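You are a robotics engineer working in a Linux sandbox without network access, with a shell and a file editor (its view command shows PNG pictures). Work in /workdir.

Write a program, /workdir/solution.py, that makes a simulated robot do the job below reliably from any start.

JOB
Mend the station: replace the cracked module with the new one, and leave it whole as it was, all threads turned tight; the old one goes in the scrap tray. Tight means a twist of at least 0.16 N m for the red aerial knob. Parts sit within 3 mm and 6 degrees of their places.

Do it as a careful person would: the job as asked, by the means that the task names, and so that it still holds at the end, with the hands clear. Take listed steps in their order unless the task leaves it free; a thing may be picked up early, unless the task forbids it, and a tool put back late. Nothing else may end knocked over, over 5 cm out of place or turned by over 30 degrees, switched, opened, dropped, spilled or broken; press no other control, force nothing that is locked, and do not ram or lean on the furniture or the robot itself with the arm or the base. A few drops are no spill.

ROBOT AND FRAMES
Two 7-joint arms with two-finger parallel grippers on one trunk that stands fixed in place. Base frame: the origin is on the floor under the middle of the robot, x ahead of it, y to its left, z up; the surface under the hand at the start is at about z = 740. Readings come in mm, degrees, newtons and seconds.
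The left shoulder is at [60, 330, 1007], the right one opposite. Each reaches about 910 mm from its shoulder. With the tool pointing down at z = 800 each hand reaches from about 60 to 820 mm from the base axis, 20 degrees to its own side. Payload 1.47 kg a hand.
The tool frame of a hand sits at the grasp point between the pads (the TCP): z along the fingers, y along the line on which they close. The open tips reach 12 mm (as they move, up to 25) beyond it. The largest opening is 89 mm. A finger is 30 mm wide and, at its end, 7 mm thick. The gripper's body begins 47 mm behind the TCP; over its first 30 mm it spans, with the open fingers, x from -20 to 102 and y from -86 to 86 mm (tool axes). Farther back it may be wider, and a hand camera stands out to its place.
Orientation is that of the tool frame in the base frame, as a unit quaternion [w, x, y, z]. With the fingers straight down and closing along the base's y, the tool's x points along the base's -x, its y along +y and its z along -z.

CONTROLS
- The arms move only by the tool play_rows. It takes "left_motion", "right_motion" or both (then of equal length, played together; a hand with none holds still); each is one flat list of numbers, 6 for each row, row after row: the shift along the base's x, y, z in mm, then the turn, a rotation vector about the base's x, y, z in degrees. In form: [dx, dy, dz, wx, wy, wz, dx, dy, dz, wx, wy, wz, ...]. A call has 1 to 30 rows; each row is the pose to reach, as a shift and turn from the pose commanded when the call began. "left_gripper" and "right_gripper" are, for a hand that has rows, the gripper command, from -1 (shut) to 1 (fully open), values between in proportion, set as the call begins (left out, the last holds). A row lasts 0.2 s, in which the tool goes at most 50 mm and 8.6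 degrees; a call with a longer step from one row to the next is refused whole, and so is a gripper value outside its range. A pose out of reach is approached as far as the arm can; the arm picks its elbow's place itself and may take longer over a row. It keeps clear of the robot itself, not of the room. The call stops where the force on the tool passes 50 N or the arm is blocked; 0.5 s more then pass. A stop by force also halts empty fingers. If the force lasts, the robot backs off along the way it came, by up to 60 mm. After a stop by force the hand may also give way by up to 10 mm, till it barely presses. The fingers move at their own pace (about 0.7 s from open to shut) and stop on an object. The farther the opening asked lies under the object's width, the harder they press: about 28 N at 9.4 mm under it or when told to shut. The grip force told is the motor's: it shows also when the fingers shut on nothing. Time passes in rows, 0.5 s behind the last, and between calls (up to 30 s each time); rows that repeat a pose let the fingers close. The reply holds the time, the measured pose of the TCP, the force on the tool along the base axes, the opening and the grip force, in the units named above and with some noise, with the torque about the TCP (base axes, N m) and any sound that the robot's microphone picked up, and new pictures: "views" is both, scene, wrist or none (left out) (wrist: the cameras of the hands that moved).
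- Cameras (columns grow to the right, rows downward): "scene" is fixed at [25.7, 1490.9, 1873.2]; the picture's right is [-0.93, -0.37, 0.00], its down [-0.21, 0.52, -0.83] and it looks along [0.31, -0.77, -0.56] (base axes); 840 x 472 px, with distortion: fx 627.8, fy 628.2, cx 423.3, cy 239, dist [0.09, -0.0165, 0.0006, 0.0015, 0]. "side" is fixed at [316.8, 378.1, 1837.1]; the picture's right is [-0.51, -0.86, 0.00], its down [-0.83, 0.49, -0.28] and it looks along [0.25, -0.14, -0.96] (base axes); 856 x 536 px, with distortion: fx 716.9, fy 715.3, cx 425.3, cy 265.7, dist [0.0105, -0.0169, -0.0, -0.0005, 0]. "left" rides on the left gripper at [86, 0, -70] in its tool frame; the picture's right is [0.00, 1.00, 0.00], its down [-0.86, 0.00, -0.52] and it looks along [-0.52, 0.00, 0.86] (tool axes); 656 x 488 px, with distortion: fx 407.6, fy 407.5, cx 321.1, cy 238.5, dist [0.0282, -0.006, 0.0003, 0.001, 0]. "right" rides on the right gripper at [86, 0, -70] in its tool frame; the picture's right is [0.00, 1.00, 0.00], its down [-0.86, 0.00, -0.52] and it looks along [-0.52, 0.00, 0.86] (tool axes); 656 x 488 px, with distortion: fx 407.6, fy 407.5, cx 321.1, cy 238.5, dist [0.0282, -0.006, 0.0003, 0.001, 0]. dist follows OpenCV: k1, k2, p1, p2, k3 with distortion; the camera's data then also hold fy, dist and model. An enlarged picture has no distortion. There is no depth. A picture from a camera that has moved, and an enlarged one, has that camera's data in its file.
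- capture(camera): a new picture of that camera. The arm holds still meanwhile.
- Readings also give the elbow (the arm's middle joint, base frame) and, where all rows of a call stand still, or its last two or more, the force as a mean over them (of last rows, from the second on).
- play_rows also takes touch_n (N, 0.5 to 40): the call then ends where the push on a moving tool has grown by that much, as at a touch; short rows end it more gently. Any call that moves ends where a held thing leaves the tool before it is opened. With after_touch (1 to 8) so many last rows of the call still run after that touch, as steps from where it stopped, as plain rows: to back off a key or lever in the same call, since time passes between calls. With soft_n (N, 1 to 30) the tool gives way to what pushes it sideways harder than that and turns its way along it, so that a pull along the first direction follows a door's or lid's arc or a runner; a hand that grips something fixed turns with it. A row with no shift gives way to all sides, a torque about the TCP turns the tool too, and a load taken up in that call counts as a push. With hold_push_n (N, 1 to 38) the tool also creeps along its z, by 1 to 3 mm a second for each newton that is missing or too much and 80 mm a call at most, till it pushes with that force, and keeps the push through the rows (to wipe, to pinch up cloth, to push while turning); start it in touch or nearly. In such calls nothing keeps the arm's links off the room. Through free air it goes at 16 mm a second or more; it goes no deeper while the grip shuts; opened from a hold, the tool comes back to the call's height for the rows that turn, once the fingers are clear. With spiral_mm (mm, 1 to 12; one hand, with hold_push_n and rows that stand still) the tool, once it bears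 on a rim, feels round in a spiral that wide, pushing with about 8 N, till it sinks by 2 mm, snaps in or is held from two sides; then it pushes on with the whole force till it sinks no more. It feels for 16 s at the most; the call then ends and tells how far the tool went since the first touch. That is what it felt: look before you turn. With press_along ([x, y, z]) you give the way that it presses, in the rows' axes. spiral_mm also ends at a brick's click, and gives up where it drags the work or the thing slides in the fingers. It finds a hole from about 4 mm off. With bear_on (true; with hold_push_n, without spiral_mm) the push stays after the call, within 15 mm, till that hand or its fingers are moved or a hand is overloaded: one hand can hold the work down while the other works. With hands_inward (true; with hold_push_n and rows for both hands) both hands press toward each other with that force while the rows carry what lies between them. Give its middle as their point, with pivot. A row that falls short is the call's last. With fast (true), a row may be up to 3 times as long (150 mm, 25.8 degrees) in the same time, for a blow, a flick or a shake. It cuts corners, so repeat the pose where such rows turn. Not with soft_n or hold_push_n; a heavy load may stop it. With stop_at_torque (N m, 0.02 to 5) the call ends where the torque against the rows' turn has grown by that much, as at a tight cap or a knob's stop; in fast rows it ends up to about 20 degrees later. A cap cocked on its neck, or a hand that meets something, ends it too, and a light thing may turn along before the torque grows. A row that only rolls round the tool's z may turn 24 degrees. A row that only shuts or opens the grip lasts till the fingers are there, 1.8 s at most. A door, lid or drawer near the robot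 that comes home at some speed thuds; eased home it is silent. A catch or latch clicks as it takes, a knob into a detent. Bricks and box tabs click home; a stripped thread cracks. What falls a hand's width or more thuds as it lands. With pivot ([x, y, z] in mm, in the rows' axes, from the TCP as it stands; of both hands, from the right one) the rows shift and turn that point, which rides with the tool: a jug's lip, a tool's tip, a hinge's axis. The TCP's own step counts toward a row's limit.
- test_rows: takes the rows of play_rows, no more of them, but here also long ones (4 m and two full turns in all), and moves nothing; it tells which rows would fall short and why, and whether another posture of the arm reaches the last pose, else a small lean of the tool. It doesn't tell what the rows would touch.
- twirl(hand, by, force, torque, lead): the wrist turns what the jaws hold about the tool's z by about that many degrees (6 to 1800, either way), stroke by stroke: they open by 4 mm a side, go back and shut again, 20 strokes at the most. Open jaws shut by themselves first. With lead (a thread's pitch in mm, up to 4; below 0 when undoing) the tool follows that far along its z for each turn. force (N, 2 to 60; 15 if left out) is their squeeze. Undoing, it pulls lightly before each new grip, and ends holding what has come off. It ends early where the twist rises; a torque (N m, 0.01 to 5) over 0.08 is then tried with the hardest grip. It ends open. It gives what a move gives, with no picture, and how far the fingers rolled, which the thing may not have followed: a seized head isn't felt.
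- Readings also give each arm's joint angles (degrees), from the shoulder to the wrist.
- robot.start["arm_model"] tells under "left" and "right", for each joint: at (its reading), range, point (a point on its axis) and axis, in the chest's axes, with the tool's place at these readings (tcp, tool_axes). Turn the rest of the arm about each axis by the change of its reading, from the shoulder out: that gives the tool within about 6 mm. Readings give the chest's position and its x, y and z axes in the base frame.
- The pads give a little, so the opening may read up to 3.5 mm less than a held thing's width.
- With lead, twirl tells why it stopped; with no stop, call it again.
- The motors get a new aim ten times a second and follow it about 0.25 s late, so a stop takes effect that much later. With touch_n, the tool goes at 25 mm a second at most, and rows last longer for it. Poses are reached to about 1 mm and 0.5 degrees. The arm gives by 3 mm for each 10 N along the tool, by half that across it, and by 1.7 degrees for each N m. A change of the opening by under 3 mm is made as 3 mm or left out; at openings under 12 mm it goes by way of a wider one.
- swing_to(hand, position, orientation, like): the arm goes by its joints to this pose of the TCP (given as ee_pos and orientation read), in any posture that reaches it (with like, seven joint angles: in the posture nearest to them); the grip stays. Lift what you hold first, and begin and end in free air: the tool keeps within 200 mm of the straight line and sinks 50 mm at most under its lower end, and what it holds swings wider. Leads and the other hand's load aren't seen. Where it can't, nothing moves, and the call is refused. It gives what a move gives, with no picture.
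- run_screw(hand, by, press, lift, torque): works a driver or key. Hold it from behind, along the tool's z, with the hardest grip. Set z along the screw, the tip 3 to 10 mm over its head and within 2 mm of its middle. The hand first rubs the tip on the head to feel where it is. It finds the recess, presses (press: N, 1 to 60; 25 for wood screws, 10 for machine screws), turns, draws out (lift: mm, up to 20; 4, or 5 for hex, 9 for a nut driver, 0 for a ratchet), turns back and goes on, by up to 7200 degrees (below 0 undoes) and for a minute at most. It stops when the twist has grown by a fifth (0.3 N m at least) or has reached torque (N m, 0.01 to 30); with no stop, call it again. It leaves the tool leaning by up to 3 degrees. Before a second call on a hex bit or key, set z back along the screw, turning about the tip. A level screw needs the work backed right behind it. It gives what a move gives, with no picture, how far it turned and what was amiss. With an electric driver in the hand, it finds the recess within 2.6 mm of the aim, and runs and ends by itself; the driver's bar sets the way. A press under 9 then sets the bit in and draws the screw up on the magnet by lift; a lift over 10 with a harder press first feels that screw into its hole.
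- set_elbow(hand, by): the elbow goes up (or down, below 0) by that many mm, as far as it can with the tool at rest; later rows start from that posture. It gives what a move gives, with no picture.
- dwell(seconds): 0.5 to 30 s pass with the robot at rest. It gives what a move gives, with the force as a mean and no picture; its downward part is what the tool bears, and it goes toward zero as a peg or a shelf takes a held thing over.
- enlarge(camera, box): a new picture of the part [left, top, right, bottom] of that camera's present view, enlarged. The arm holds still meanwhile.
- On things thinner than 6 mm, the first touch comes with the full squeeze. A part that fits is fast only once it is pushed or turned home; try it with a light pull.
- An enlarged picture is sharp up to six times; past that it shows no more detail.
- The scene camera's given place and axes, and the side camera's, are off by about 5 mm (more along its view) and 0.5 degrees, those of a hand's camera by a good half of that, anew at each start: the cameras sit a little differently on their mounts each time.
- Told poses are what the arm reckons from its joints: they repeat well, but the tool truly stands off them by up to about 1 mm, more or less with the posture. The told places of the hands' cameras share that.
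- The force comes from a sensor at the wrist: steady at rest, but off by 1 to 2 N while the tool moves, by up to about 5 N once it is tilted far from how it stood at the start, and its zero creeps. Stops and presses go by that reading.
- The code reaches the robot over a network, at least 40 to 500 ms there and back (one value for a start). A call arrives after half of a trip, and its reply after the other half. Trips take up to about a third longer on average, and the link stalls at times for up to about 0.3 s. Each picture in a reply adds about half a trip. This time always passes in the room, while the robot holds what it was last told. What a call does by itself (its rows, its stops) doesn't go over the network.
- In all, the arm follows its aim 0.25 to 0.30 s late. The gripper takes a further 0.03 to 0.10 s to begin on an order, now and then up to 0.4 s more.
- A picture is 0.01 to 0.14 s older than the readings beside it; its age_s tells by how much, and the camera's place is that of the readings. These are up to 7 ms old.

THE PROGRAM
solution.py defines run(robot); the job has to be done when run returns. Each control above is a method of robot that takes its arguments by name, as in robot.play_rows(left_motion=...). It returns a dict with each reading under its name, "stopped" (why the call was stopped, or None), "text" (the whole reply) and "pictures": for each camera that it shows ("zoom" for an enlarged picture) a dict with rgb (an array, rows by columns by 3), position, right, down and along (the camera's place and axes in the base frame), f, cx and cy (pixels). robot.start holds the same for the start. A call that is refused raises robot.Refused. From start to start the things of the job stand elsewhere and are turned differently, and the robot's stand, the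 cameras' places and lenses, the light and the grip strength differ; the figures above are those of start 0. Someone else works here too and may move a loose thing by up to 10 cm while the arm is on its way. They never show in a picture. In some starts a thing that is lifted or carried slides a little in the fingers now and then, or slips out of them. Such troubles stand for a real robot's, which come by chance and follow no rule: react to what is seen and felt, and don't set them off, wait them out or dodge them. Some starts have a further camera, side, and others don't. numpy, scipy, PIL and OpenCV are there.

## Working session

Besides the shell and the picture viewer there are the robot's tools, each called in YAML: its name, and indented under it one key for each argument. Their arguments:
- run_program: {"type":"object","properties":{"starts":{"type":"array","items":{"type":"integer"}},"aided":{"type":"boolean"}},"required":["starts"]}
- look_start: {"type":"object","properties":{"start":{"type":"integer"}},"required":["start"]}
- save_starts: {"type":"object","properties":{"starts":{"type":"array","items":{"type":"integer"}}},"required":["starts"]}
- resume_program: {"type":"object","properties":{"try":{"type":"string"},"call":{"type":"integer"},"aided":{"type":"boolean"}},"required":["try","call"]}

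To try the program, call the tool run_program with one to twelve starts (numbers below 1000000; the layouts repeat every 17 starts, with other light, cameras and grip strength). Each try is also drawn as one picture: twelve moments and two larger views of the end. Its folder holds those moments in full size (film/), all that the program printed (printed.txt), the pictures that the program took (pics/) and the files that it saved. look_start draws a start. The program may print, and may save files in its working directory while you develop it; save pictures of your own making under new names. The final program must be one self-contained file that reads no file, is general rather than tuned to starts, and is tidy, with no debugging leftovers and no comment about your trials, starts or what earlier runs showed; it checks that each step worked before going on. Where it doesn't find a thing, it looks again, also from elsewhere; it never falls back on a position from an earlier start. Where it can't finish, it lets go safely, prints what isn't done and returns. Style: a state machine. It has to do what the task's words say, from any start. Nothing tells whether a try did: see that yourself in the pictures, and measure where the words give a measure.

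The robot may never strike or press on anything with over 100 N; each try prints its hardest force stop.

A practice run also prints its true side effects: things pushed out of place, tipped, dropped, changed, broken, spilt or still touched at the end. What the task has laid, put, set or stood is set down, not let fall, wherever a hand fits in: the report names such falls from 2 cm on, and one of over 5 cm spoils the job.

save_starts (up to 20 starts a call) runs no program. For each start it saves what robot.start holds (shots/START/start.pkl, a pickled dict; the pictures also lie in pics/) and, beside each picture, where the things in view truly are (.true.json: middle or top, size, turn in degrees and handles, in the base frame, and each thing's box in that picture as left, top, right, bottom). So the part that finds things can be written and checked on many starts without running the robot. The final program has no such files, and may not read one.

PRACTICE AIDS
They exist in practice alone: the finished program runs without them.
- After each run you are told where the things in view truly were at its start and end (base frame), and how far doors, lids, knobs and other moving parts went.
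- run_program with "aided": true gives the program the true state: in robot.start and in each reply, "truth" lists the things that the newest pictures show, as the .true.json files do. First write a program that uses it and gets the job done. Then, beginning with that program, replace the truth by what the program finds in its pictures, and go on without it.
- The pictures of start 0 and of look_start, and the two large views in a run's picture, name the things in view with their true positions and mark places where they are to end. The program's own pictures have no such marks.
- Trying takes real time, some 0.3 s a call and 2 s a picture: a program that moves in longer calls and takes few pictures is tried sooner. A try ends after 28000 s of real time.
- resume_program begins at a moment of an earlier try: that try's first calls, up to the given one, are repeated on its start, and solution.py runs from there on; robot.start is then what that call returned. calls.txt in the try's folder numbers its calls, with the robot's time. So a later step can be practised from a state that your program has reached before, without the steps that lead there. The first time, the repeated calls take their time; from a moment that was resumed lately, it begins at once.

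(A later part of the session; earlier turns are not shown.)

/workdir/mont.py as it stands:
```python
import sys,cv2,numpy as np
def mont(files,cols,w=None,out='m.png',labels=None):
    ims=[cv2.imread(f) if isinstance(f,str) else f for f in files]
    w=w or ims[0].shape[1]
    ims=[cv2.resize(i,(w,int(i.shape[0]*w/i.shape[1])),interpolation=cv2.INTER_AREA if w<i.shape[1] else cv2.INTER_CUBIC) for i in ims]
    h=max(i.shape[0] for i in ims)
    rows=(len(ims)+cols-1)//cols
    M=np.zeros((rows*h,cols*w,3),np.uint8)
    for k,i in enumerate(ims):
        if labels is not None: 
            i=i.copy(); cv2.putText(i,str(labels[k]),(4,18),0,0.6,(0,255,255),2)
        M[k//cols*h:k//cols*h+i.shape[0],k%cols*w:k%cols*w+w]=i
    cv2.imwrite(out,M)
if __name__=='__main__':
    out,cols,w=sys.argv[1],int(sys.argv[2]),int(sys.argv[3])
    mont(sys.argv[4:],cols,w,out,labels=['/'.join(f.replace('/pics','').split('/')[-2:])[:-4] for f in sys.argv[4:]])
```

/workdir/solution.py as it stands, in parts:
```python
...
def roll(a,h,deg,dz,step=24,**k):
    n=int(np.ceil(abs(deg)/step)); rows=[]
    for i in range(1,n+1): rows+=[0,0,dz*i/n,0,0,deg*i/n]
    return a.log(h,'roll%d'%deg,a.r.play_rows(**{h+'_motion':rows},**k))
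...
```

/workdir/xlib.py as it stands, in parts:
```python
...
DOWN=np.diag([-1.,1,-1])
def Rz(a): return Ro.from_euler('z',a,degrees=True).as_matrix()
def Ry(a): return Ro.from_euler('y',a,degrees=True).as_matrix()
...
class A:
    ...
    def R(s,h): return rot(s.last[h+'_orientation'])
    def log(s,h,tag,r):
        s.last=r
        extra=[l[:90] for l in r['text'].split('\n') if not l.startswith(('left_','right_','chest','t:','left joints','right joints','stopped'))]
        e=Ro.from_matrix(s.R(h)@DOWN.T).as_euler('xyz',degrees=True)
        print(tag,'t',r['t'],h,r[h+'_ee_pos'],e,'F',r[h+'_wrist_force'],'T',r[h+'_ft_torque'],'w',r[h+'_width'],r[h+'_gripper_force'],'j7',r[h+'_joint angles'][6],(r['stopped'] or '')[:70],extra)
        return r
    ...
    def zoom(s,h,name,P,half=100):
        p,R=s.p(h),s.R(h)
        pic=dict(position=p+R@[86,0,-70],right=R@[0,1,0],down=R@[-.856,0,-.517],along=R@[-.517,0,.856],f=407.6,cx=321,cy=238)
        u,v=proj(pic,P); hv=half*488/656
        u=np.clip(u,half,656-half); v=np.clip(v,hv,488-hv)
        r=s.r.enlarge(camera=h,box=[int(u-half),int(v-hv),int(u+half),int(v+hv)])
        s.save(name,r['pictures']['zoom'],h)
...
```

```bash
cd /workdir; R=$(ls -d runs/*|tail -1); grep -vE "^mv" $R/printed.txt | cut -c1-130|head -16; tail -1 $R/calls.txt
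```

```text
   truth [('stati', -93.0), ('habit', -93.0), ('solar', -93.0), ('red a', -70.0), ('stati', -89.0), ('stati', -89.0)]
roll-3 t 712.4 left [615.3, 272.4, 949.5] [ 0.1  -0.05 51.95] F [-0.4, 0.4, 0.0] T [-0.1, -0.03, 0.17] w 28.0 27.9 j7 -91.7  []
   truth [('stati', -93.0), ('habit', -93.0), ('solar', -93.0), ('red a', -72.0), ('stati', -89.0), ('stati', -89.0)]
roll-3 t 714.3 left [615.3, 272.3, 949.5] [ 0.05  0.1  49.18] F [-0.2, 0.9, 0.5] T [-0.16, -0.02, 0.18] w 28.0 27.5 j7 -94.4  []
   truth [('stati', -93.0), ('habit', -93.0), ('solar', -93.0), ('red a', -75.0), ('stati', -89.0), ('stati', -89.0)]
roll-3 t 716.2 left [615.4, 272.3, 949.5] [ 0.26  0.02 46.01] F [-0.3, 0.5, -0.1] T [-0.11, 0.01, 0.19] w 28.0 27.5 j7 -97.4  []
   truth [('stati', -93.0), ('habit', -93.0), ('solar', -93.0), ('red a', -78.0), ('stati', -89.0), ('stati', -89.0)]
roll-3 t 718.2 left [615.4, 272.3, 949.5] [ 0.11 -0.04 43.07] F [-1.4, 1.0, 1.0] T [-0.16, 0.05, 0.26] w 28.0 27.8 j7 -100.1  []
   truth [('stati', -93.0), ('habit', -93.0), ('solar', -93.0), ('red a', -81.0), ('stati', -89.0), ('stati', -89.0)]
roll-3 t 720.1 left [615.4, 272.3, 949.5] [ 0.11 -0.04 40.24] F [0.5, -0.1, 0.1] T [0.07, 0.08, 0.23] w 28.0 27.8 j7 -102.8  []
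   truth [('stati', -93.0), ('habit', -93.0), ('solar', -93.0), ('red a', -84.0), ('stati', -89.0), ('stati', -89.0)]
roll-3 t 722.0 left [615.5, 272.3, 949.5] [ 0.11 -0.04 37.2 ] F [0.4, 0.1, -0.1] T [0.01, 0.03, 0.31] w 28.0 28.0 j7 -105.7  []
   truth [('stati', -93.0), ('habit', -93.0), ('solar', -93.0), ('red a', -86.0), ('stati', -89.0), ('stati', -89.0)]
roll-3 t 724.0 left [615.6, 272.3, 949.5] [ 0.11 -0.03 33.94] F [0.5, 0.4, -0.2] T [-0.03, 0.03, 0.27] w 28.0 27.9 j7 -108.8  []
   truth [('stati', -93.0), ('habit', -93.0), ('solar', -94.0), ('red a', -86.0), ('stati', -89.0), ('stati', -89.0)]
roll-10 t 726.4 left [615.8, 272.2, 949.5] [ 0.09 -0.14 23.65] F [0.3, 0.0, 0.1] T [0.02, 0.01, 0.13] w 27.6 27.5 j7 -118.0  []
315 773.8 s capture
```

```bash
cd /workdir
mkdir -p src; cat > src/a_head.py <<'E'
"""Mend the model space station: swap the cracked module for the new one.

The parts are threaded on the rod of a stand and clamped by the red aerial knob.  The left hand
unscrews the knob, lifts the parts off and parks them, scraps the cracked module, threads the new
one and the parked parts back on, and screws the knob tight.  The right hand helps where the left
one cannot reach.  Things are found by fitting their outlines to the pictures of the hand cameras.
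All lengths are in mm, angles in degrees, forces in N.
"""
from collections import namedtuple

import cv2
import numpy as np
from scipy.spatial.transform import Rotation

UP = np.array([0.0, 0.0, 1.0])
TABLE_Z = 740.0
BOARD_SIZE = (800.0, 320.0)
BOARD_THICKNESS = 8.0


# ----------------------------------------------------------------------------- geometry

def turn(vector):
    """The rotation matrix of a rotation vector."""
    return Rotation.from_rotvec(np.asarray(vector, float), degrees=True).as_matrix()


def turn_vector(matrix):
    return Rotation.from_matrix(matrix).as_rotvec(degrees=True)


def about_z(angle):
    return turn(angle * UP)


def unit(v):
    return v / np.maximum(np.linalg.norm(v, axis=-1, keepdims=True), 1e-9)


def wrap(angle, period=360.0):
    return (angle + period / 2) % period - period / 2


def bearing(v):
    return float(np.degrees(np.arctan2(v[1], v[0])))


def apart(a, b):
    """The distance of two points as seen from above."""
    return float(np.hypot(a[0] - b[0], a[1] - b[1]))


def leaning_to(axis):
    """The shortest rotation that takes the vertical to this axis."""
    side = np.cross(UP, axis)
    return turn(unit(side) * np.degrees(np.arctan2(np.linalg.norm(side), axis[2])))


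class Pose:
    """A frame: its origin p, and its axes as the columns of R."""

    def __init__(self, p, R=None):
        self.p = np.array(p, float)
        self.R = np.eye(3) if R is None else np.array(R, float)

    def __matmul__(self, other):
        return Pose(self.outer(other.p), self.R @ other.R)

    def inverse(self):
        return Pose(-self.R.T @ self.p, self.R.T)

    def outer(self, points):
        return np.asarray(points) @ self.R.T + self.p

    def inner(self, points):
        return (np.asarray(points) - self.p) @ self.R

    def shifted(self, shift):
        return Pose(self.p + shift, self.R)

    def raised(self, height):
        return self.shifted(height * UP)

    def at_height(self, z):
        return self.raised(z - self.p[2])

    @property
    def yaw(self):
        return bearing(self.R[:, 0])

    @property
    def lean(self):
        return float(np.degrees(np.arccos(np.clip(self.R[2, 2], -1, 1))))


E
cat > src/b_shapes.py <<'E'
# ----------------------------------------------------------------------------- shapes
# A shape gives the edges that an eye would see on it (points and tangents, in its own frame),
# and tells which points lie inside it, so that hidden edges can be left out.

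def line_points(a, b, spacing):
    a, b = np.asarray(a, float), np.asarray(b, float)
    n = max(2, int(np.linalg.norm(b - a) / spacing))
    return a + np.outer((np.arange(n) + 0.5) / n, b - a), np.tile(unit(b - a), (n, 1))


def circle_directions(radius, spacing):
    angles = np.linspace(0, 2 * np.pi, max(12, int(2 * np.pi * radius / spacing)), endpoint=False)
    radial = np.stack([np.cos(angles), np.sin(angles), 0 * angles], 1)
    return radial, np.cross(UP, radial)


class Turned:
    """A solid of revolution: (radius, z) from foot to top, painted lines on its side, a bore."""

    def __init__(self, profile, lines=(), bore=None, spacing=2.5, frame=None):
        self.profile = np.array(profile, float)
        self.spacing, self.frame = spacing, frame or Pose([0, 0, 0])
        steps = np.diff(self.profile, axis=0)
        normals = [(0, -1), *unit(np.stack([steps[:, 1], -steps[:, 0]], 1)), (0, 1)]
        self.circles = [(r, z, normals[i:i + 2]) for i, (r, z) in enumerate(self.profile)]
        self.circles += [(self.radius_at(z), z, [(1, 0)]) for z in lines]
        if bore:
            self.circles += [(bore, self.profile[0, 1], [(0, -1)]), (bore, self.profile[-1, 1], [(0, 1)])]

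    def radius_at(self, z):
        return np.interp(z, self.profile[:, 1], self.profile[:, 0], left=0, right=0)

    def edges(self, eye):
        eye, found = self.frame.inner(eye), []
        for r, z, normals in self.circles:
            radial, tangents = circle_directions(r, self.spacing)
            points = r * radial + z * UP
            sight = unit(eye - points)
            facing = np.max([np.sum((nr * radial + nz * UP) * sight, 1) for nr, nz in normals], 0) > 0.1
            found.append((points[facing], tangents[facing]))
        for (r0, z0), (r1, z1) in zip(self.profile, self.profile[1:]):
            cosine = (r0 + (r1 - r0) / (z1 - z0) * (eye[2] - z0)) / max(np.hypot(eye[0], eye[1]), 1e-6)
            if abs(cosine) < 1 and z1 - z0 > 3.5:
                for angle in np.arctan2(eye[1], eye[0]) + np.array([-1, 1]) * np.arccos(cosine):
                    radial = np.array([np.cos(angle), np.sin(angle), 0])
                    found.append(line_points(r0 * radial + z0 * UP, r1 * radial + z1 * UP, self.spacing))
        return [(self.frame.outer(p), t @ self.frame.R.T) for p, t in found]

    def holds(self, points):
        p = self.frame.inner(points)
        return np.hypot(p[..., 0], p[..., 1]) < self.radius_at(p[..., 2]) - 0.3


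class Torus:
    """A ring round the z axis, with painted lines at given angles above its outer equator."""

    def __init__(self, radius, tube, z, lines=(), spacing=5.0):
        self.radius, self.tube, self.z, self.lines, self.spacing = radius, tube, z, lines, spacing

    def edges(self, eye):
        radial, tangents = circle_directions(self.radius, self.spacing)
        middles = self.radius * radial + self.z * UP
        out, up = np.sum((eye - middles) * radial, 1), eye[2] - self.z
        toward = np.arctan2(up, out)
        spread = np.arccos(np.clip(self.tube / np.hypot(out, up), -1, 1))
        found = []
        for angles in [toward + spread, toward - spread, *(np.radians(a) + 0 * toward for a in self.lines)]:
            normals = np.cos(angles)[:, None] * radial + np.sin(angles)[:, None] * UP
            points = middles + self.tube * normals
            seen = np.sum(normals * unit(eye - points), 1) > (-1 if len(found) < 2 else 0.25)
            found.append((points[seen], unit(np.roll(points, -1, 0) - np.roll(points, 1, 0))[seen]))
        return found

    def holds(self, p):
        return np.hypot(np.hypot(p[..., 0], p[..., 1]) - self.radius, p[..., 2] - self.z) < self.tube - 0.3


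class Slab:
    """A box that hangs under its top face; of its edges, those of the face in view are used."""

    def __init__(self, frame, length, width, depth, spacing=4.0):
        self.frame, self.half, self.depth, self.spacing = frame, np.array([length, width]) / 2, depth, spacing

    def edges(self, eye):
        z = 0 if self.frame.inner(eye)[2] > 0 else -self.depth
        corners = self.frame.outer([[*(self.half * s), z] for s in ([1, 1], [-1, 1], [-1, -1], [1, -1])])
        return [line_points(a, b, self.spacing) for a, b in zip(corners, np.roll(corners, 1, 0))]

    def holds(self, points):
        p = self.frame.inner(points)
        return np.all(np.abs(p[..., :2]) < self.half - 0.3, -1) & (p[..., 2] < -0.3) & (p[..., 2] > -self.depth)


def chamfered(radius, height, chamfer, **more):
    return Turned([(radius - chamfer, 0), (radius, chamfer), (radius, height - chamfer), (radius - chamfer, height)],
                  **more)


E
cat > dev_geom.py <<'E'
exec(open('src/a_head.py').read()); exec(open('src/b_shapes.py').read()); exec(open('src/d_vision.py').read())
E
cat > src/d_vision.py <<'E'
# ----------------------------------------------------------------------------- pictures

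FINGER_REACH = ([0, 15, 36, 46, 60, 75, 89], [24.5, 25.3, 24.4, 23.5, 20.9, 17.2, 12.3])
BINS = 8


def finger_reach(opening):
    """How far the finger tips stand beyond the tool point at this opening."""
    return float(np.interp(opening, *FINGER_REACH))


def box_corners(xs, ys, zs):
    return np.array([[x, y, z] for x in xs for y in ys for z in zs], float)


def finger_boxes(opening):
    """The corners of the boxes that enclose each finger and its links, in the tool frame."""
    gap, tip = opening / 2, finger_reach(opening)
    return [box_corners((-half, half), (side * (gap + y0), side * (gap + y1)), (tip - z0, tip - z1))
            for side in (-1, 1)
            for half, y0, y1, z0, z1 in ((15.5, 0, 7.5, 0, 24), (16.5, 0, 13, 20, 44), (20, 2, 30, 42, 66))]


class View:
    """A picture and the geometry of its camera; mount is the camera's true pose in its told frame."""

    def __init__(self, picture, tool=None, opening=None, mount=None):
        self.rgb = np.asarray(picture["rgb"])
        self.size = np.array(self.rgb.shape[1::-1])
        axes = np.stack([picture["right"], picture["down"], picture["along"]], 1)
        self.told = Pose(picture["position"], Rotation.from_matrix(axes).as_matrix())
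        self.camera = self.told @ mount if mount else self.told
        self.focal = np.array([picture["f"], picture.get("fy", picture["f"])])
        self.middle = np.array([picture["cx"], picture["cy"]])
        self.dist = picture.get("dist", np.zeros(5))
        self.tool, self.opening = tool, opening
        self.log = cv2.GaussianBlur(np.log(self.rgb.astype(np.float32) + 20), (0, 0), 0.8)
        self.edge_maps = {}
        self.usable = np.ones(self.rgb.shape[:2], np.uint8)
        if tool:
            for corners in finger_boxes(opening):
                cv2.fillConvexPoly(self.usable, cv2.convexHull(self.project(tool.outer(corners)).astype(np.int32)), 0)

    def project(self, points):
        p = self.camera.inner(points)
        depth = np.maximum(p[..., 2], 1.0)
        x, y = np.clip(p[..., 0] / depth, -2, 2), np.clip(p[..., 1] / depth, -2, 2)
        k1, k2, p1, p2, k3 = self.dist
        r2 = np.minimum(x * x + y * y, 2.0)
        gain = 1 + r2 * (k1 + r2 * (k2 + r2 * k3))
        bent = np.stack([x * gain + 2 * p1 * x * y + p2 * (r2 + 2 * x * x),
                         y * gain + p1 * (r2 + 2 * y * y) + 2 * p2 * x * y], -1)
        return np.where(p[..., 2:] > 1, bent * self.focal + self.middle, -1e3)

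    def cells(self, pixels):
        """The row and column of each pixel, and whether it lies in the picture."""
        inside = np.all((pixels > 2) & (pixels < self.size - 3), -1)
        cells = np.rint(np.clip(pixels, 0, self.size - 1)).astype(int)
        return cells[..., 1], cells[..., 0], inside

    def shows(self, points):
        rows, columns, inside = self.cells(self.project(points))
        return inside & (self.usable[rows, columns] > 0)

    def scale(self, point):
        """Pixels per mm at this point."""
        return self.focal[0] / max(self.camera.inner(point)[2], 30.0)

    def edge_map(self, blur):
        """For each direction and pixel, how much more of an edge there is than in the neighbourhood."""
        if blur not in self.edge_maps:
            gx, gy = (cv2.Sobel(self.log, cv2.CV_32F, *d, ksize=3) / 8 for d in ((1, 0), (0, 1)))
            c, s = np.sum(gx * gx - gy * gy, 2), np.sum(2 * gx * gy, 2)
            power = np.hypot(c, s) + 1e-9
            strength = power / (power + 0.05 ** 2)
            maps = []
            for angle in np.arange(BINS) * 2 * np.pi / BINS:
                edge = (strength * np.maximum((c * np.cos(angle) + s * np.sin(angle)) / power, 0) ** 2).astype("f4")
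                maps.append(cv2.GaussianBlur(edge, (0, 0), blur) - cv2.blur(edge, (25, 25)))
            self.edge_maps[blur] = np.array(maps) * self.usable
        return self.edge_maps[blur]

    def normals(self, points, tangents):
        along = unit(self.project(points + 0.1 * tangents) - self.project(points))
        return np.stack([-along[:, 1], along[:, 0]], 1)

    def nearest_edges(self, pixels, normals, reach):
        """Along each normal, the offset to the most likely edge, and that edge's weight (0: none)."""
        offsets = np.arange(-np.ceil(reach) - 2, np.ceil(reach) + 2.1, 0.5)
        along = np.stack([normals[:, 1], -normals[:, 0]], 1)
        grid = pixels[:, None] + offsets[None, :, None] * normals[:, None]
        strips = np.mean([cv2.remap(self.log, (grid + k * along[:, None]).astype(np.float32), None, cv2.INTER_LINEAR,
                                    borderMode=cv2.BORDER_REPLICATE) for k in (-1.5, 0, 1.5)], 0)
        slope = np.linalg.norm(strips[:, 2:] - strips[:, :-2], axis=2)
        before, here, after, offsets = slope[:, :-2], slope[:, 1:-1], slope[:, 2:], offsets[2:-2]
        strength = np.where((here >= before) & (here > after) & (here > 0.018), here / (here + 0.05), 0)
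        best = np.argmax(strength * np.exp(-0.5 * (offsets / (0.6 * reach)) ** 2), 1)
        pick = np.arange(len(best)), best
        fine = 0.25 * (after[pick] - before[pick]) / np.maximum(2 * here[pick] - after[pick] - before[pick], 1e-6)
        return offsets[best] + np.clip(fine, -0.25, 0.25), strength[pick]


# ----------------------------------------------------------------------------- fitting
# A body is a list of (shape, pose) in the body's own frame.

def placed(body, pose):
    return [(shape, pose @ place) for shape, place in body]


def hidden(points, eye, solids):
    """Which of the points the solids hide from the eye."""
    steps = np.concatenate([np.arange(1.0, 40, 1.5), np.arange(40.0, 200, 2.5)])
    rays = points[:, None] + unit(eye - points)[:, None] * steps[:, None]
    covered = np.zeros(len(points), bool)
    for shape, pose in solids:
        covered[~covered] = shape.holds(pose.inner(rays[~covered])).any(1)
    return covered


def visible_edges(view, body, pose, others=()):
    """The points and tangents of a body's edges that this view should show."""
    solids, eye = placed(body, pose), view.camera.p
    pieces = [(at.outer(p), t @ at.R.T) for shape, at in solids for p, t in shape.edges(at.inner(eye))]
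    points, tangents = (np.concatenate(column) for column in zip(*pieces))
    keep = view.shows(points)
    keep[keep] = ~hidden(points[keep], eye, solids + list(others))
    return points[keep], tangents[keep]


def best_shift(view, points, tangents, shifts, blur):
    """The shift that lays the edges best on those of the picture, and how well they then lie."""
    every = max(1, len(points) // 220)
    points, tangents = points[::every], tangents[::every]
    normals = view.normals(points, tangents)
    bins = np.rint(np.arctan2(normals[:, 1], normals[:, 0]) * BINS / np.pi).astype(int) % BINS
    rows, columns, inside = view.cells(view.project(points[None] + shifts[:, None]))
    scores = np.mean(view.edge_map(blur)[bins, rows, columns] * inside, 1)
    return shifts[np.argmax(scores)], float(scores.max())


def shift_grid(ranges, step, axes=np.eye(3)):
    lines = [np.linspace(-r, r, 2 * int(np.ceil(r / step)) + 1) for r in ranges]
    return np.stack(np.meshgrid(*lines), -1).reshape(-1, 3) @ axes.T


def motion_slopes(view, points, normals, frame):
    """How far each edge moves across itself in the picture per mm and degree of a motion in frame."""
    here = view.project(points)
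    slope = np.stack([np.sum((view.project(points + 0.05 * e) - here) * normals, 1) / 0.05 for e in frame.R.T], 1)
    return np.hstack([slope, np.radians(np.cross(frame.inner(points), slope))])


def tukey(residuals, limit):
    return np.maximum(1 - (residuals / limit) ** 2, 0) ** 2


Fit = namedtuple("Fit", "pose quality count")


def refine(view, body, pose, freedom, others=(), axes=np.eye(3), reaches=(4, 3, 2, 1.5, 1.5)):
    """Pull a body's edges onto the picture's; freedom is the doubt in each of its six motions."""
    freedom, moved = np.asarray(freedom, float), np.zeros(6)
    for i, reach in enumerate(reaches):
        if i % 2 == 0:
            points, tangents = visible_edges(view, body, pose, others)
            if len(points) < 20:
                return Fit(pose, 0.0, len(points))
            own_points, own_tangents = pose.inner(points), tangents @ pose.R
        points = pose.outer(own_points)
        normals = view.normals(points, own_tangents @ pose.R.T)
        offsets, strengths = view.nearest_edges(view.project(points), normals, reach)
        slopes = motion_slopes(view, points, normals, Pose(pose.p, axes)) * freedom
        step = np.zeros(6)
        for limit in (1.6 * reach, reach, 0.8 * reach):
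            weighted = slopes.T * (strengths * tukey(offsets - slopes @ step, limit))
            step = np.linalg.solve(weighted @ slopes + 2 * np.eye(6), weighted @ offsets - 2 * moved)
        moved += step
        pose = Pose(pose.p + axes @ (step * freedom)[:3], turn(axes @ (step * freedom)[3:]) @ pose.R)
    quality = np.mean((strengths > 0) * tukey(offsets - slopes @ step, 1.6) * np.minimum(1.5 * strengths + 0.2, 1))
    return Fit(pose, float(quality), len(points))


E
cat > geom0.py <<'E'
exec(open('dev_geom.py').read())
import pickle,glob
from scipy.optimize import least_squares
np.set_printoptions(precision=2,suppress=True,linewidth=200)
def load(f,mount=None):
    d=pickle.load(open(glob.glob('runs/%s_*/%s.pkl'%tuple(f.split('/')))[0],'rb')); return View(d['pic'],Pose(d['p'],d['R']),d['w'],mount)
def draw(view,pts,scale=1):
    im=cv2.resize(view.rgb[:,:,::-1].copy(),None,fx=scale,fy=scale,interpolation=cv2.INTER_CUBIC)
    for u in view.project(pts): cv2.circle(im,tuple(np.rint(((u+.5)*scale-.5)*8).astype(int)),8,(0,255,0),-1,cv2.LINE_AA,3)
    return im
O=Pose([0,0,0])
def ring(R=73.5,t=9.5,z=6.5,l=20,sr=3.5):
    sp=[Turned([(sr,16),(sr,65)],frame=Pose([0,0,z],about_z(a)@turn([0,90,0])),spacing=4) for a in (0,90,180,270)]
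    for s in sp: s.circles=[]
    return [chamfered(16,30,3,bore=5.7),Torus(R,t,z,(l,-l))]+sp
def array(z=11.5,a=20,x0=29,x1=104,w=40):
    return [chamfered(15,20,3,bore=5.7)]+[Slab(Pose([s*(x0+x1)/2,0,z],turn([a,0,0])),x1-x0,w,3) for s in(-1,1)]
SH=dict(knob=[Turned([(14,0),(14,15),(7.5,22),(1.9,22.01),(1.4,32.5)])],array=array(),crew=[chamfered(18,26,3,lines=(10.5,15.5),bore=5.7)],ring=ring(),
  module=[chamfered(23,40,3,lines=(7.5,10.2,29.8,32.5),bore=5.7)],engine=[chamfered(20,22,3,bore=5.7)],stand=[Turned([(60,0),(60,11),(57,14)],spacing=5),Turned([(12,14),(9,36)]),Turned([(4,36),(4,183),(2.8,185)])])
ZS=dict(stand=0,engine=36,module=58,ring=98,crew=128,array=154,knob=174)
def stack(top):
    return [(s,Pose([0,0,ZS[n]])) for n in list(ZS)[:list(ZS).index(top)+1] for s in SH[n]]
if __name__=='__main__':
    from mont import mont
    ims=[]
    for f,top in [('003/h1','knob'),('003/k0','knob'),('003/h1a','knob'),('006/r0','ring'),('006/r2','ring'),('007/m0','module')]:
        v=load(f); P=Pose([615,272,748],about_z(-93)); B=stack(top)
        p,t=visible_edges(v,B,P)
        s,sc=best_shift(v,p,t,shift_grid((6,6,6),1),2)
        fit=refine(v,B,P.shifted(s),[3,3,3,.3,.3,2]); print(f,s,sc,fit.pose.p,fit.pose.yaw,fit.quality,fit.count)
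        ims.append(draw(v,visible_edges(v,B,fit.pose)[0]))
    mont(ims,3,656,'v/a.png')
E
time python3 geom0.py
```

```text
003/h1 [ 5. -3.  2.] 0.20771805942058563 [619.54 269.08 750.41] -92.59701965747917 0.543045322533284 488
003/k0 [ 5. -3. -2.] 0.21609391272068024 [619.33 268.62 747.1 ] -93.24890470860817 0.5578582902496074 839
003/h1a [ 3. -2.  3.] 0.1141815036535263 [618.29 269.19 751.18] -94.02401526986797 0.5335617490803157 196
006/r0 [ 3. -6. -3.] 0.20247241854667664 [617.98 266.09 746.2 ] -92.43851929624347 0.6117026095286712 712
006/r2 [ 5. -2.  2.] 0.11939208209514618 [618.39 269.78 750.98] -93.5017695272215 0.49822481991466505 595
007/m0 [ 3. -3.  2.] 0.3002469837665558 [617.88 268.69 749.69] -92.99978950801105 0.7428975101755936 206
real	0m6.178s
user	0m3.652s
sys	0m0.699s
```

View /workdir/v/a.png

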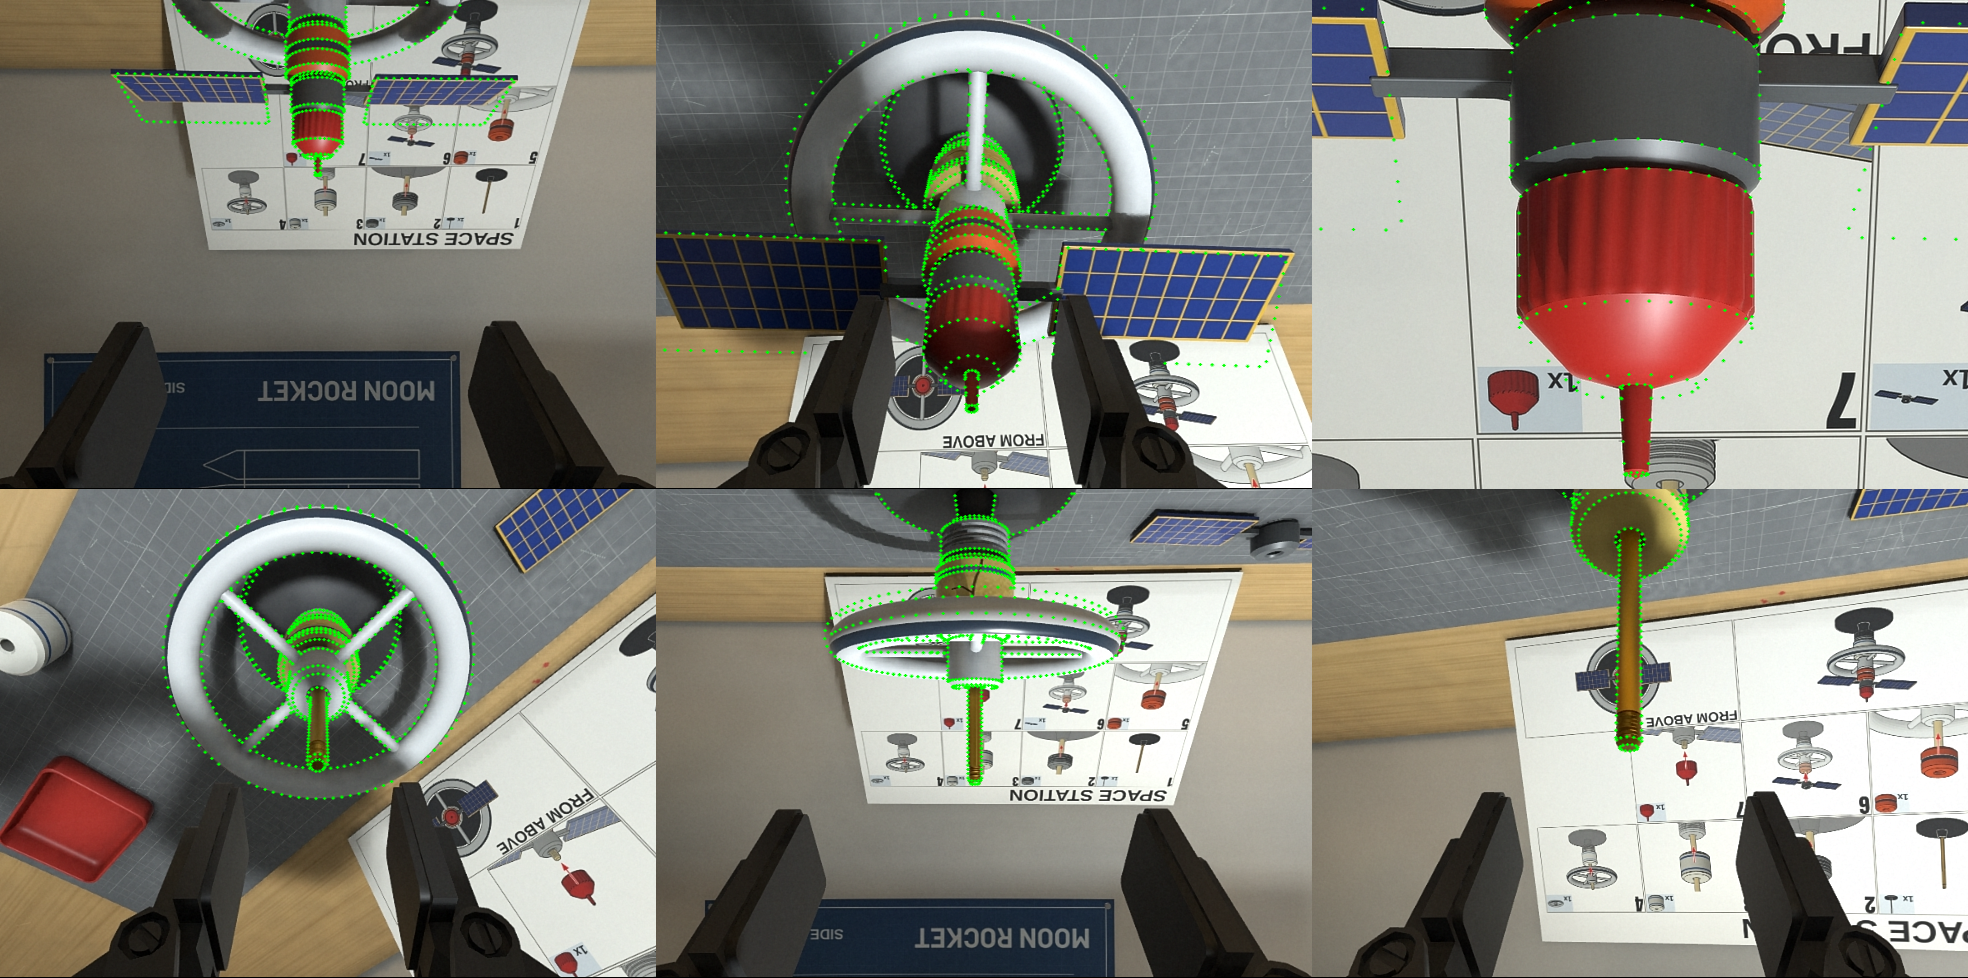

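```bash
cd /workdir; cat > geom1.py <<'E'
from geom0 import *
from scipy.spatial import cKDTree
P0=dict(R=72,t=9,rz=6.5,l=20,l2=20,sr=3.5,hr=16,hc=3,pz=11.5,pa=0,x0=29,x1=104,pw=40,ar=15,ac=3,kz=15,kr2=6,kz2=22,ka=1.9,ka2=1.4,cc=3,c1=10.5,c2=15.5,mc=3,m1=7.5,m2=10.2,m3=29.8,m4=32.5,bore=5.7,ec=3,b1=11,br=57,b2=14,n1=12,n2=9,rr=4,rt=2.8,rc=183)
def shapes(q):
    sp=[Turned([(q['sr'],16),(q['sr'],63)],frame=Pose([0,0,q['rz']],about_z(a)@turn([0,90,0])),spacing=4) for a in (0,90,180,270)]
    for s in sp: s.circles=[]
    b=q['bore']
    return dict(knob=[Turned([(14,0),(14,q['kz']),(q['kr2'],q['kz2'])]),Turned([(q['ka'],22),(q['ka2'],32.5)])],
     array=[chamfered(q['ar'],20,q['ac'],bore=b)]+[Slab(Pose([s*(q['x0']+q['x1'])/2,0,q['pz']],turn([q['pa'],0,0])),q['x1']-q['x0'],q['pw'],3) for s in(-1,1)],
     crew=[chamfered(18,26,q['cc'],lines=(q['c1'],q['c2']),bore=b)],ring=[chamfered(q['hr'],30,q['hc'],bore=b),Torus(q['R'],q['t'],q['rz'],(q['l'],-q['l2']))]+sp,
     module=[chamfered(23,40,q['mc'],lines=(q['m1'],q['m2'],q['m3'],q['m4']),bore=b)],engine=[chamfered(20,22,q['ec'],bore=b)],
     stand=[Turned([(60,0),(60,q['b1']),(q['br'],q['b2'])],spacing=5),Turned([(q['n1'],14),(q['n2'],36)]),Turned([(q['rr'],36),(q['rr'],q['rc']),(q['rt'],185)])])
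def body(SH,spec):
    if spec[0]=='stack': return [(s,Pose([0,0,ZS[n]])) for n in list(ZS)[:list(ZS).index(spec[1])+1] for s in SH[n]]
    return [(s,O) for s in SH[spec[1]]]
ST=Pose([615,272,748],about_z(-93))
L=[('003/h1','knob'),('003/k0','knob'),('003/h1a','knob'),('003/h1b','knob'),('004/k31','array'),('004/k32','array'),('005/k6','array'),('005/r1','array'),('005/r2','array'),('006/c0','crew'),('006/r0','ring'),('006/r2','ring'),('006/r3','ring'),('007/m0','module'),('008/ring2','ring'),('008/array2','array')]
V=[[f,('stack',t),ST,True] for f,t in L]
V+=[['007/n0z',('one','module'),Pose([461,126,748]),False],['007/n0',('one','module'),Pose([461,126,748]),False],['006/a2',('one','array'),Pose([690,499,748],about_z(-93)),False],['007/r2',('one','ring'),Pose([331,299,743],about_z(-93)),False],['008/knob0',('one','knob'),Pose([561,480,748]),False],['006/c2',('one','crew'),Pose([500,420,748]),False]]
views=[load(v[0]) for v in V]
names=list(P0); x0=np.r_[[P0[n] for n in names],[3,-3,-3,0,0,0],np.zeros(4*len(V))]
def unpack(x):
    q=dict(zip(names,x)); m=x[len(names):len(names)+6]; return shapes(q),Pose(m[:3]*[-1,-1,-1]*0+m[:3],turn(m[3:])),x[len(names)+6:].reshape(-1,4)
def pieces(view,B,P):
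    return [(at.outer(p),t@at.R.T) for s,at in placed(B,P) for p,t in s.edges(at.inner(view.camera.p))]
def pose(v,d): return Pose(v[2].p+d[:3],about_z(d[3])@v[2].R)
x=x0.copy(); x[len(names):len(names)+3]=[3,-3,-1.5]
for it,reach in enumerate((5,4,3,2.5,2,2)):
    SHh,M,D=unpack(x); match=[]
    for v,view,d in zip(V,views,D):
        view.camera=view.told@M; B=body(SHh,v[1]); P=pose(v,d); ms=[]
        rc=reach*max(1,view.focal[0]/407/2)
        for k,(p,t) in enumerate(pieces(view,B,P)):
            keep=view.shows(p)
            if keep.any(): keep[keep]=~hidden(p[keep],view.camera.p,placed(B,P))
            if keep.sum()<2: continue
            n=view.normals(p[keep],t[keep]); u=view.project(p[keep]); o,s=view.nearest_edges(u,n,rc)
            ok=s>0.3
            if ok.sum(): ms.append((k,(u+n*o[:,None])[ok]))
        match.append(ms)
    def resv(x,i,un=None):
        SHh,M,D=un or unpack(x); v,view=V[i],views[i]; view.camera=view.told@M; pcs=pieces(view,body(SHh,v[1]),pose(v,D[i])); r=[]
        for k,u in match[i]:
            if k>=len(pcs) or len(pcs[k][0])==0: r.append(np.zeros(len(u))); continue
            p,t=pcs[k]; uu=view.project(p); j=np.argmin(((u[:,None]-uu[None])**2).sum(2),1)
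            r.append(np.sum((u-uu[j])*view.normals(p[j],t[j]),1)/max(1,view.focal[0]/407/2))
        return np.concatenate(r)
    N=len(names)+6; rs=[resv(x,i) for i in range(len(V))]; off=np.cumsum([0]+[len(r) for r in rs]); J=np.zeros((off[-1],len(x)))
    for k in range(len(x)):
        y=x.copy(); y[k]+=0.02; un=unpack(y)
        for i in (range(len(V)) if k<N else [(k-N)//4]): J[off[i]:off[i+1],k]=np.clip((resv(y,i,un)-rs[i])/0.02,-15,15)
    r=np.concatenate(rs)
    sig=np.r_[[3 if n not in('l','l2','pa') else 20 for n in names],[5,5,5,.5,.5,.5],np.concatenate([[.12,.12,.08,.5] if v[3] else [.5,.5,.1,2] for v in V])]
    dx=np.zeros(len(x))
    for _ in range(8):
        w=tukey(r+J@dx,reach*0.8)*0.3; dx=np.linalg.solve((J.T*w)@J+np.diag(1/sig**2),-(J.T*w)@r-(x-x0*(np.arange(len(x))<len(names)))/sig**2)
    x+=dx; print(it,np.median(abs(r)),x[len(names):N])
print({n:round(float(v),2) for n,v in zip(names,x)})
SHh,M,D=unpack(x); print(D.T)
pickle.dump(x,open('geom.pkl','wb'))
from mont import mont
ims=[]
for i in (1,2,11,12,16,19):
    view=views[i]; view.camera=view.told@M; ims.append(draw(view,visible_edges(view,body(SHh,V[i][1]),pose(V[i],D[i]))[0]))
mont(ims,3,656,'v/a.png')
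E
time python3 geom1.py
```

```text
0 1.3919820321578822 [ 2.7  -2.83 -1.83  0.12 -0.11  0.2 ]
1 0.7545178383588849 [ 2.61 -2.54 -1.81  0.22 -0.14  0.22]
2 0.4914593999274016 [ 2.63 -2.5  -1.75  0.24 -0.16  0.22]
3 0.44949070011532977 [ 2.63 -2.49 -1.7   0.25 -0.16  0.22]
4 0.4236880781320028 [ 2.57 -2.51 -1.66  0.25 -0.14  0.23]
5 0.42830406129358656 [ 2.55 -2.52 -1.63  0.25 -0.13  0.21]
{'R': 71.72, 't': 8.81, 'rz': 8.91, 'l': 6.97, 'l2': 54.35, 'sr': 3.44, 'hr': 15.92, 'hc': 3.1, 'pz': 10.14, 'pa': 2.65, 'x0': 29.67, 'x1': 105.6, 'pw': 40.12, 'ar': 15.0, 'ac': 3.0, 'kz': 14.08, 'kr2': 5.62, 'kz2': 22.12, 'ka': 1.88, 'ka2': 1.38, 'cc': 3.06, 'c1': 11.09, 'c2': 14.98, 'mc': 3.02, 'm1': 7.66, 'm2': 10.3, 'm3': 29.46, 'm4': 32.13, 'bore': 5.92, 'ec': 2.98, 'b1': 12.05, 'br': 59.48, 'b2': 12.97, 'n1': 11.99, 'n2': 8.9, 'rr': 3.74, 'rt': 2.95, 'rc': 183.2}
[[-0.01  0.06  0.01  0.04  0.16  0.06 -0.   -0.12 -0.06  0.65  0.44 -0.12 -0.05  0.04  0.39  0.07  0.61  0.49 -0.43 -0.36  0.39  0.26]
 [-0.11 -0.63 -0.01 -0.05 -0.19 -0.03 -0.38  0.07 -0.16 -0.17  0.01  0.04  0.13 -0.03  0.21  0.07  0.18  0.13 -0.13  1.43  0.08 -0.04]
 [-0.04  0.01 -0.    0.01  0.06 -0.01 -0.01 -0.16 -0.02  0.1   0.04 -0.16 -0.14 -0.    0.    0.    0.07  0.02  0.01 -0.05  0.    0.01]
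 [-0.01 -0.14  0.01 -0.17  0.29  0.17  0.53 -0.06  0.    0.26  0.26  0.02  0.09 -0.    0.18  0.24 -0.   -0.   -0.64  0.44 -0.    0.  ]]
real	1m26.074s
user	1m21.649s
sys	0m0.445s
```

View /workdir/v/a.png

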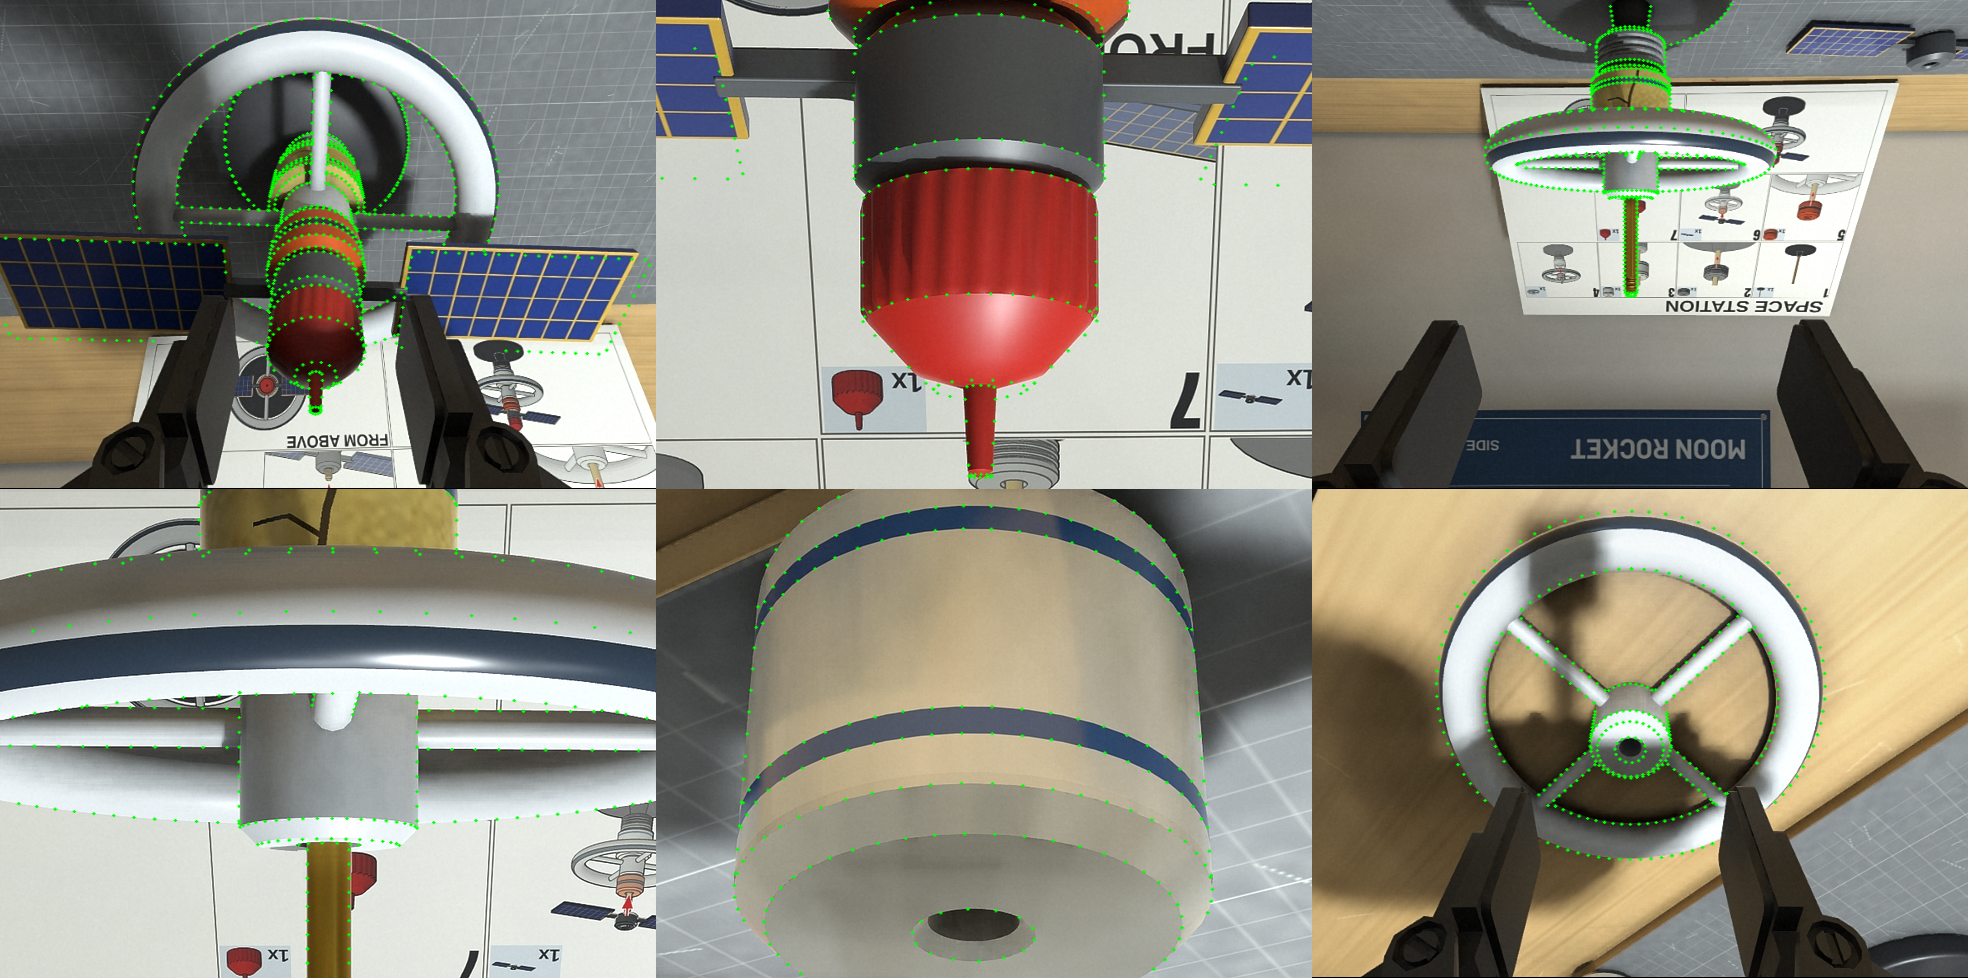

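```bash
cd /workdir; cat > geom2.py <<'E'
from geom0 import *
M=Pose([2.55,-2.52,-1.63],turn([.25,-.13,.21]))
ST=Pose([615,272,748+154],about_z(-93))
# rectify the array onto candidate planes to read the panel's size
from mont import mont
ims=[]
for z in (8,11.5):
  for f in ('003/k0','005/k6','003/h1'):
    v=load(f,M); X,Y=np.meshgrid(np.arange(-115,115,.25),np.arange(-26,26,.25))
    u=v.project(ST.outer(np.stack([X,Y,0*X+z],-1))).astype('f4'); im=cv2.remap(v.rgb[:,:,::-1].copy(),u,None,cv2.INTER_LINEAR)
    for x in (-100,-28,28,100): cv2.line(im,(int((x+115)*4),0),(int((x+115)*4),300),(0,255,0),1)
    for y in (-18,0,18): cv2.line(im,(0,int((y+26)*4)),(1000,int((y+26)*4)),(0,255,0),1)
    ims.append(im)
mont([ims[i] for i in (0,3,1,4,2,5)],2,920,'v/a.png')
E
python3 geom2.py
```

```text
(no output)
```

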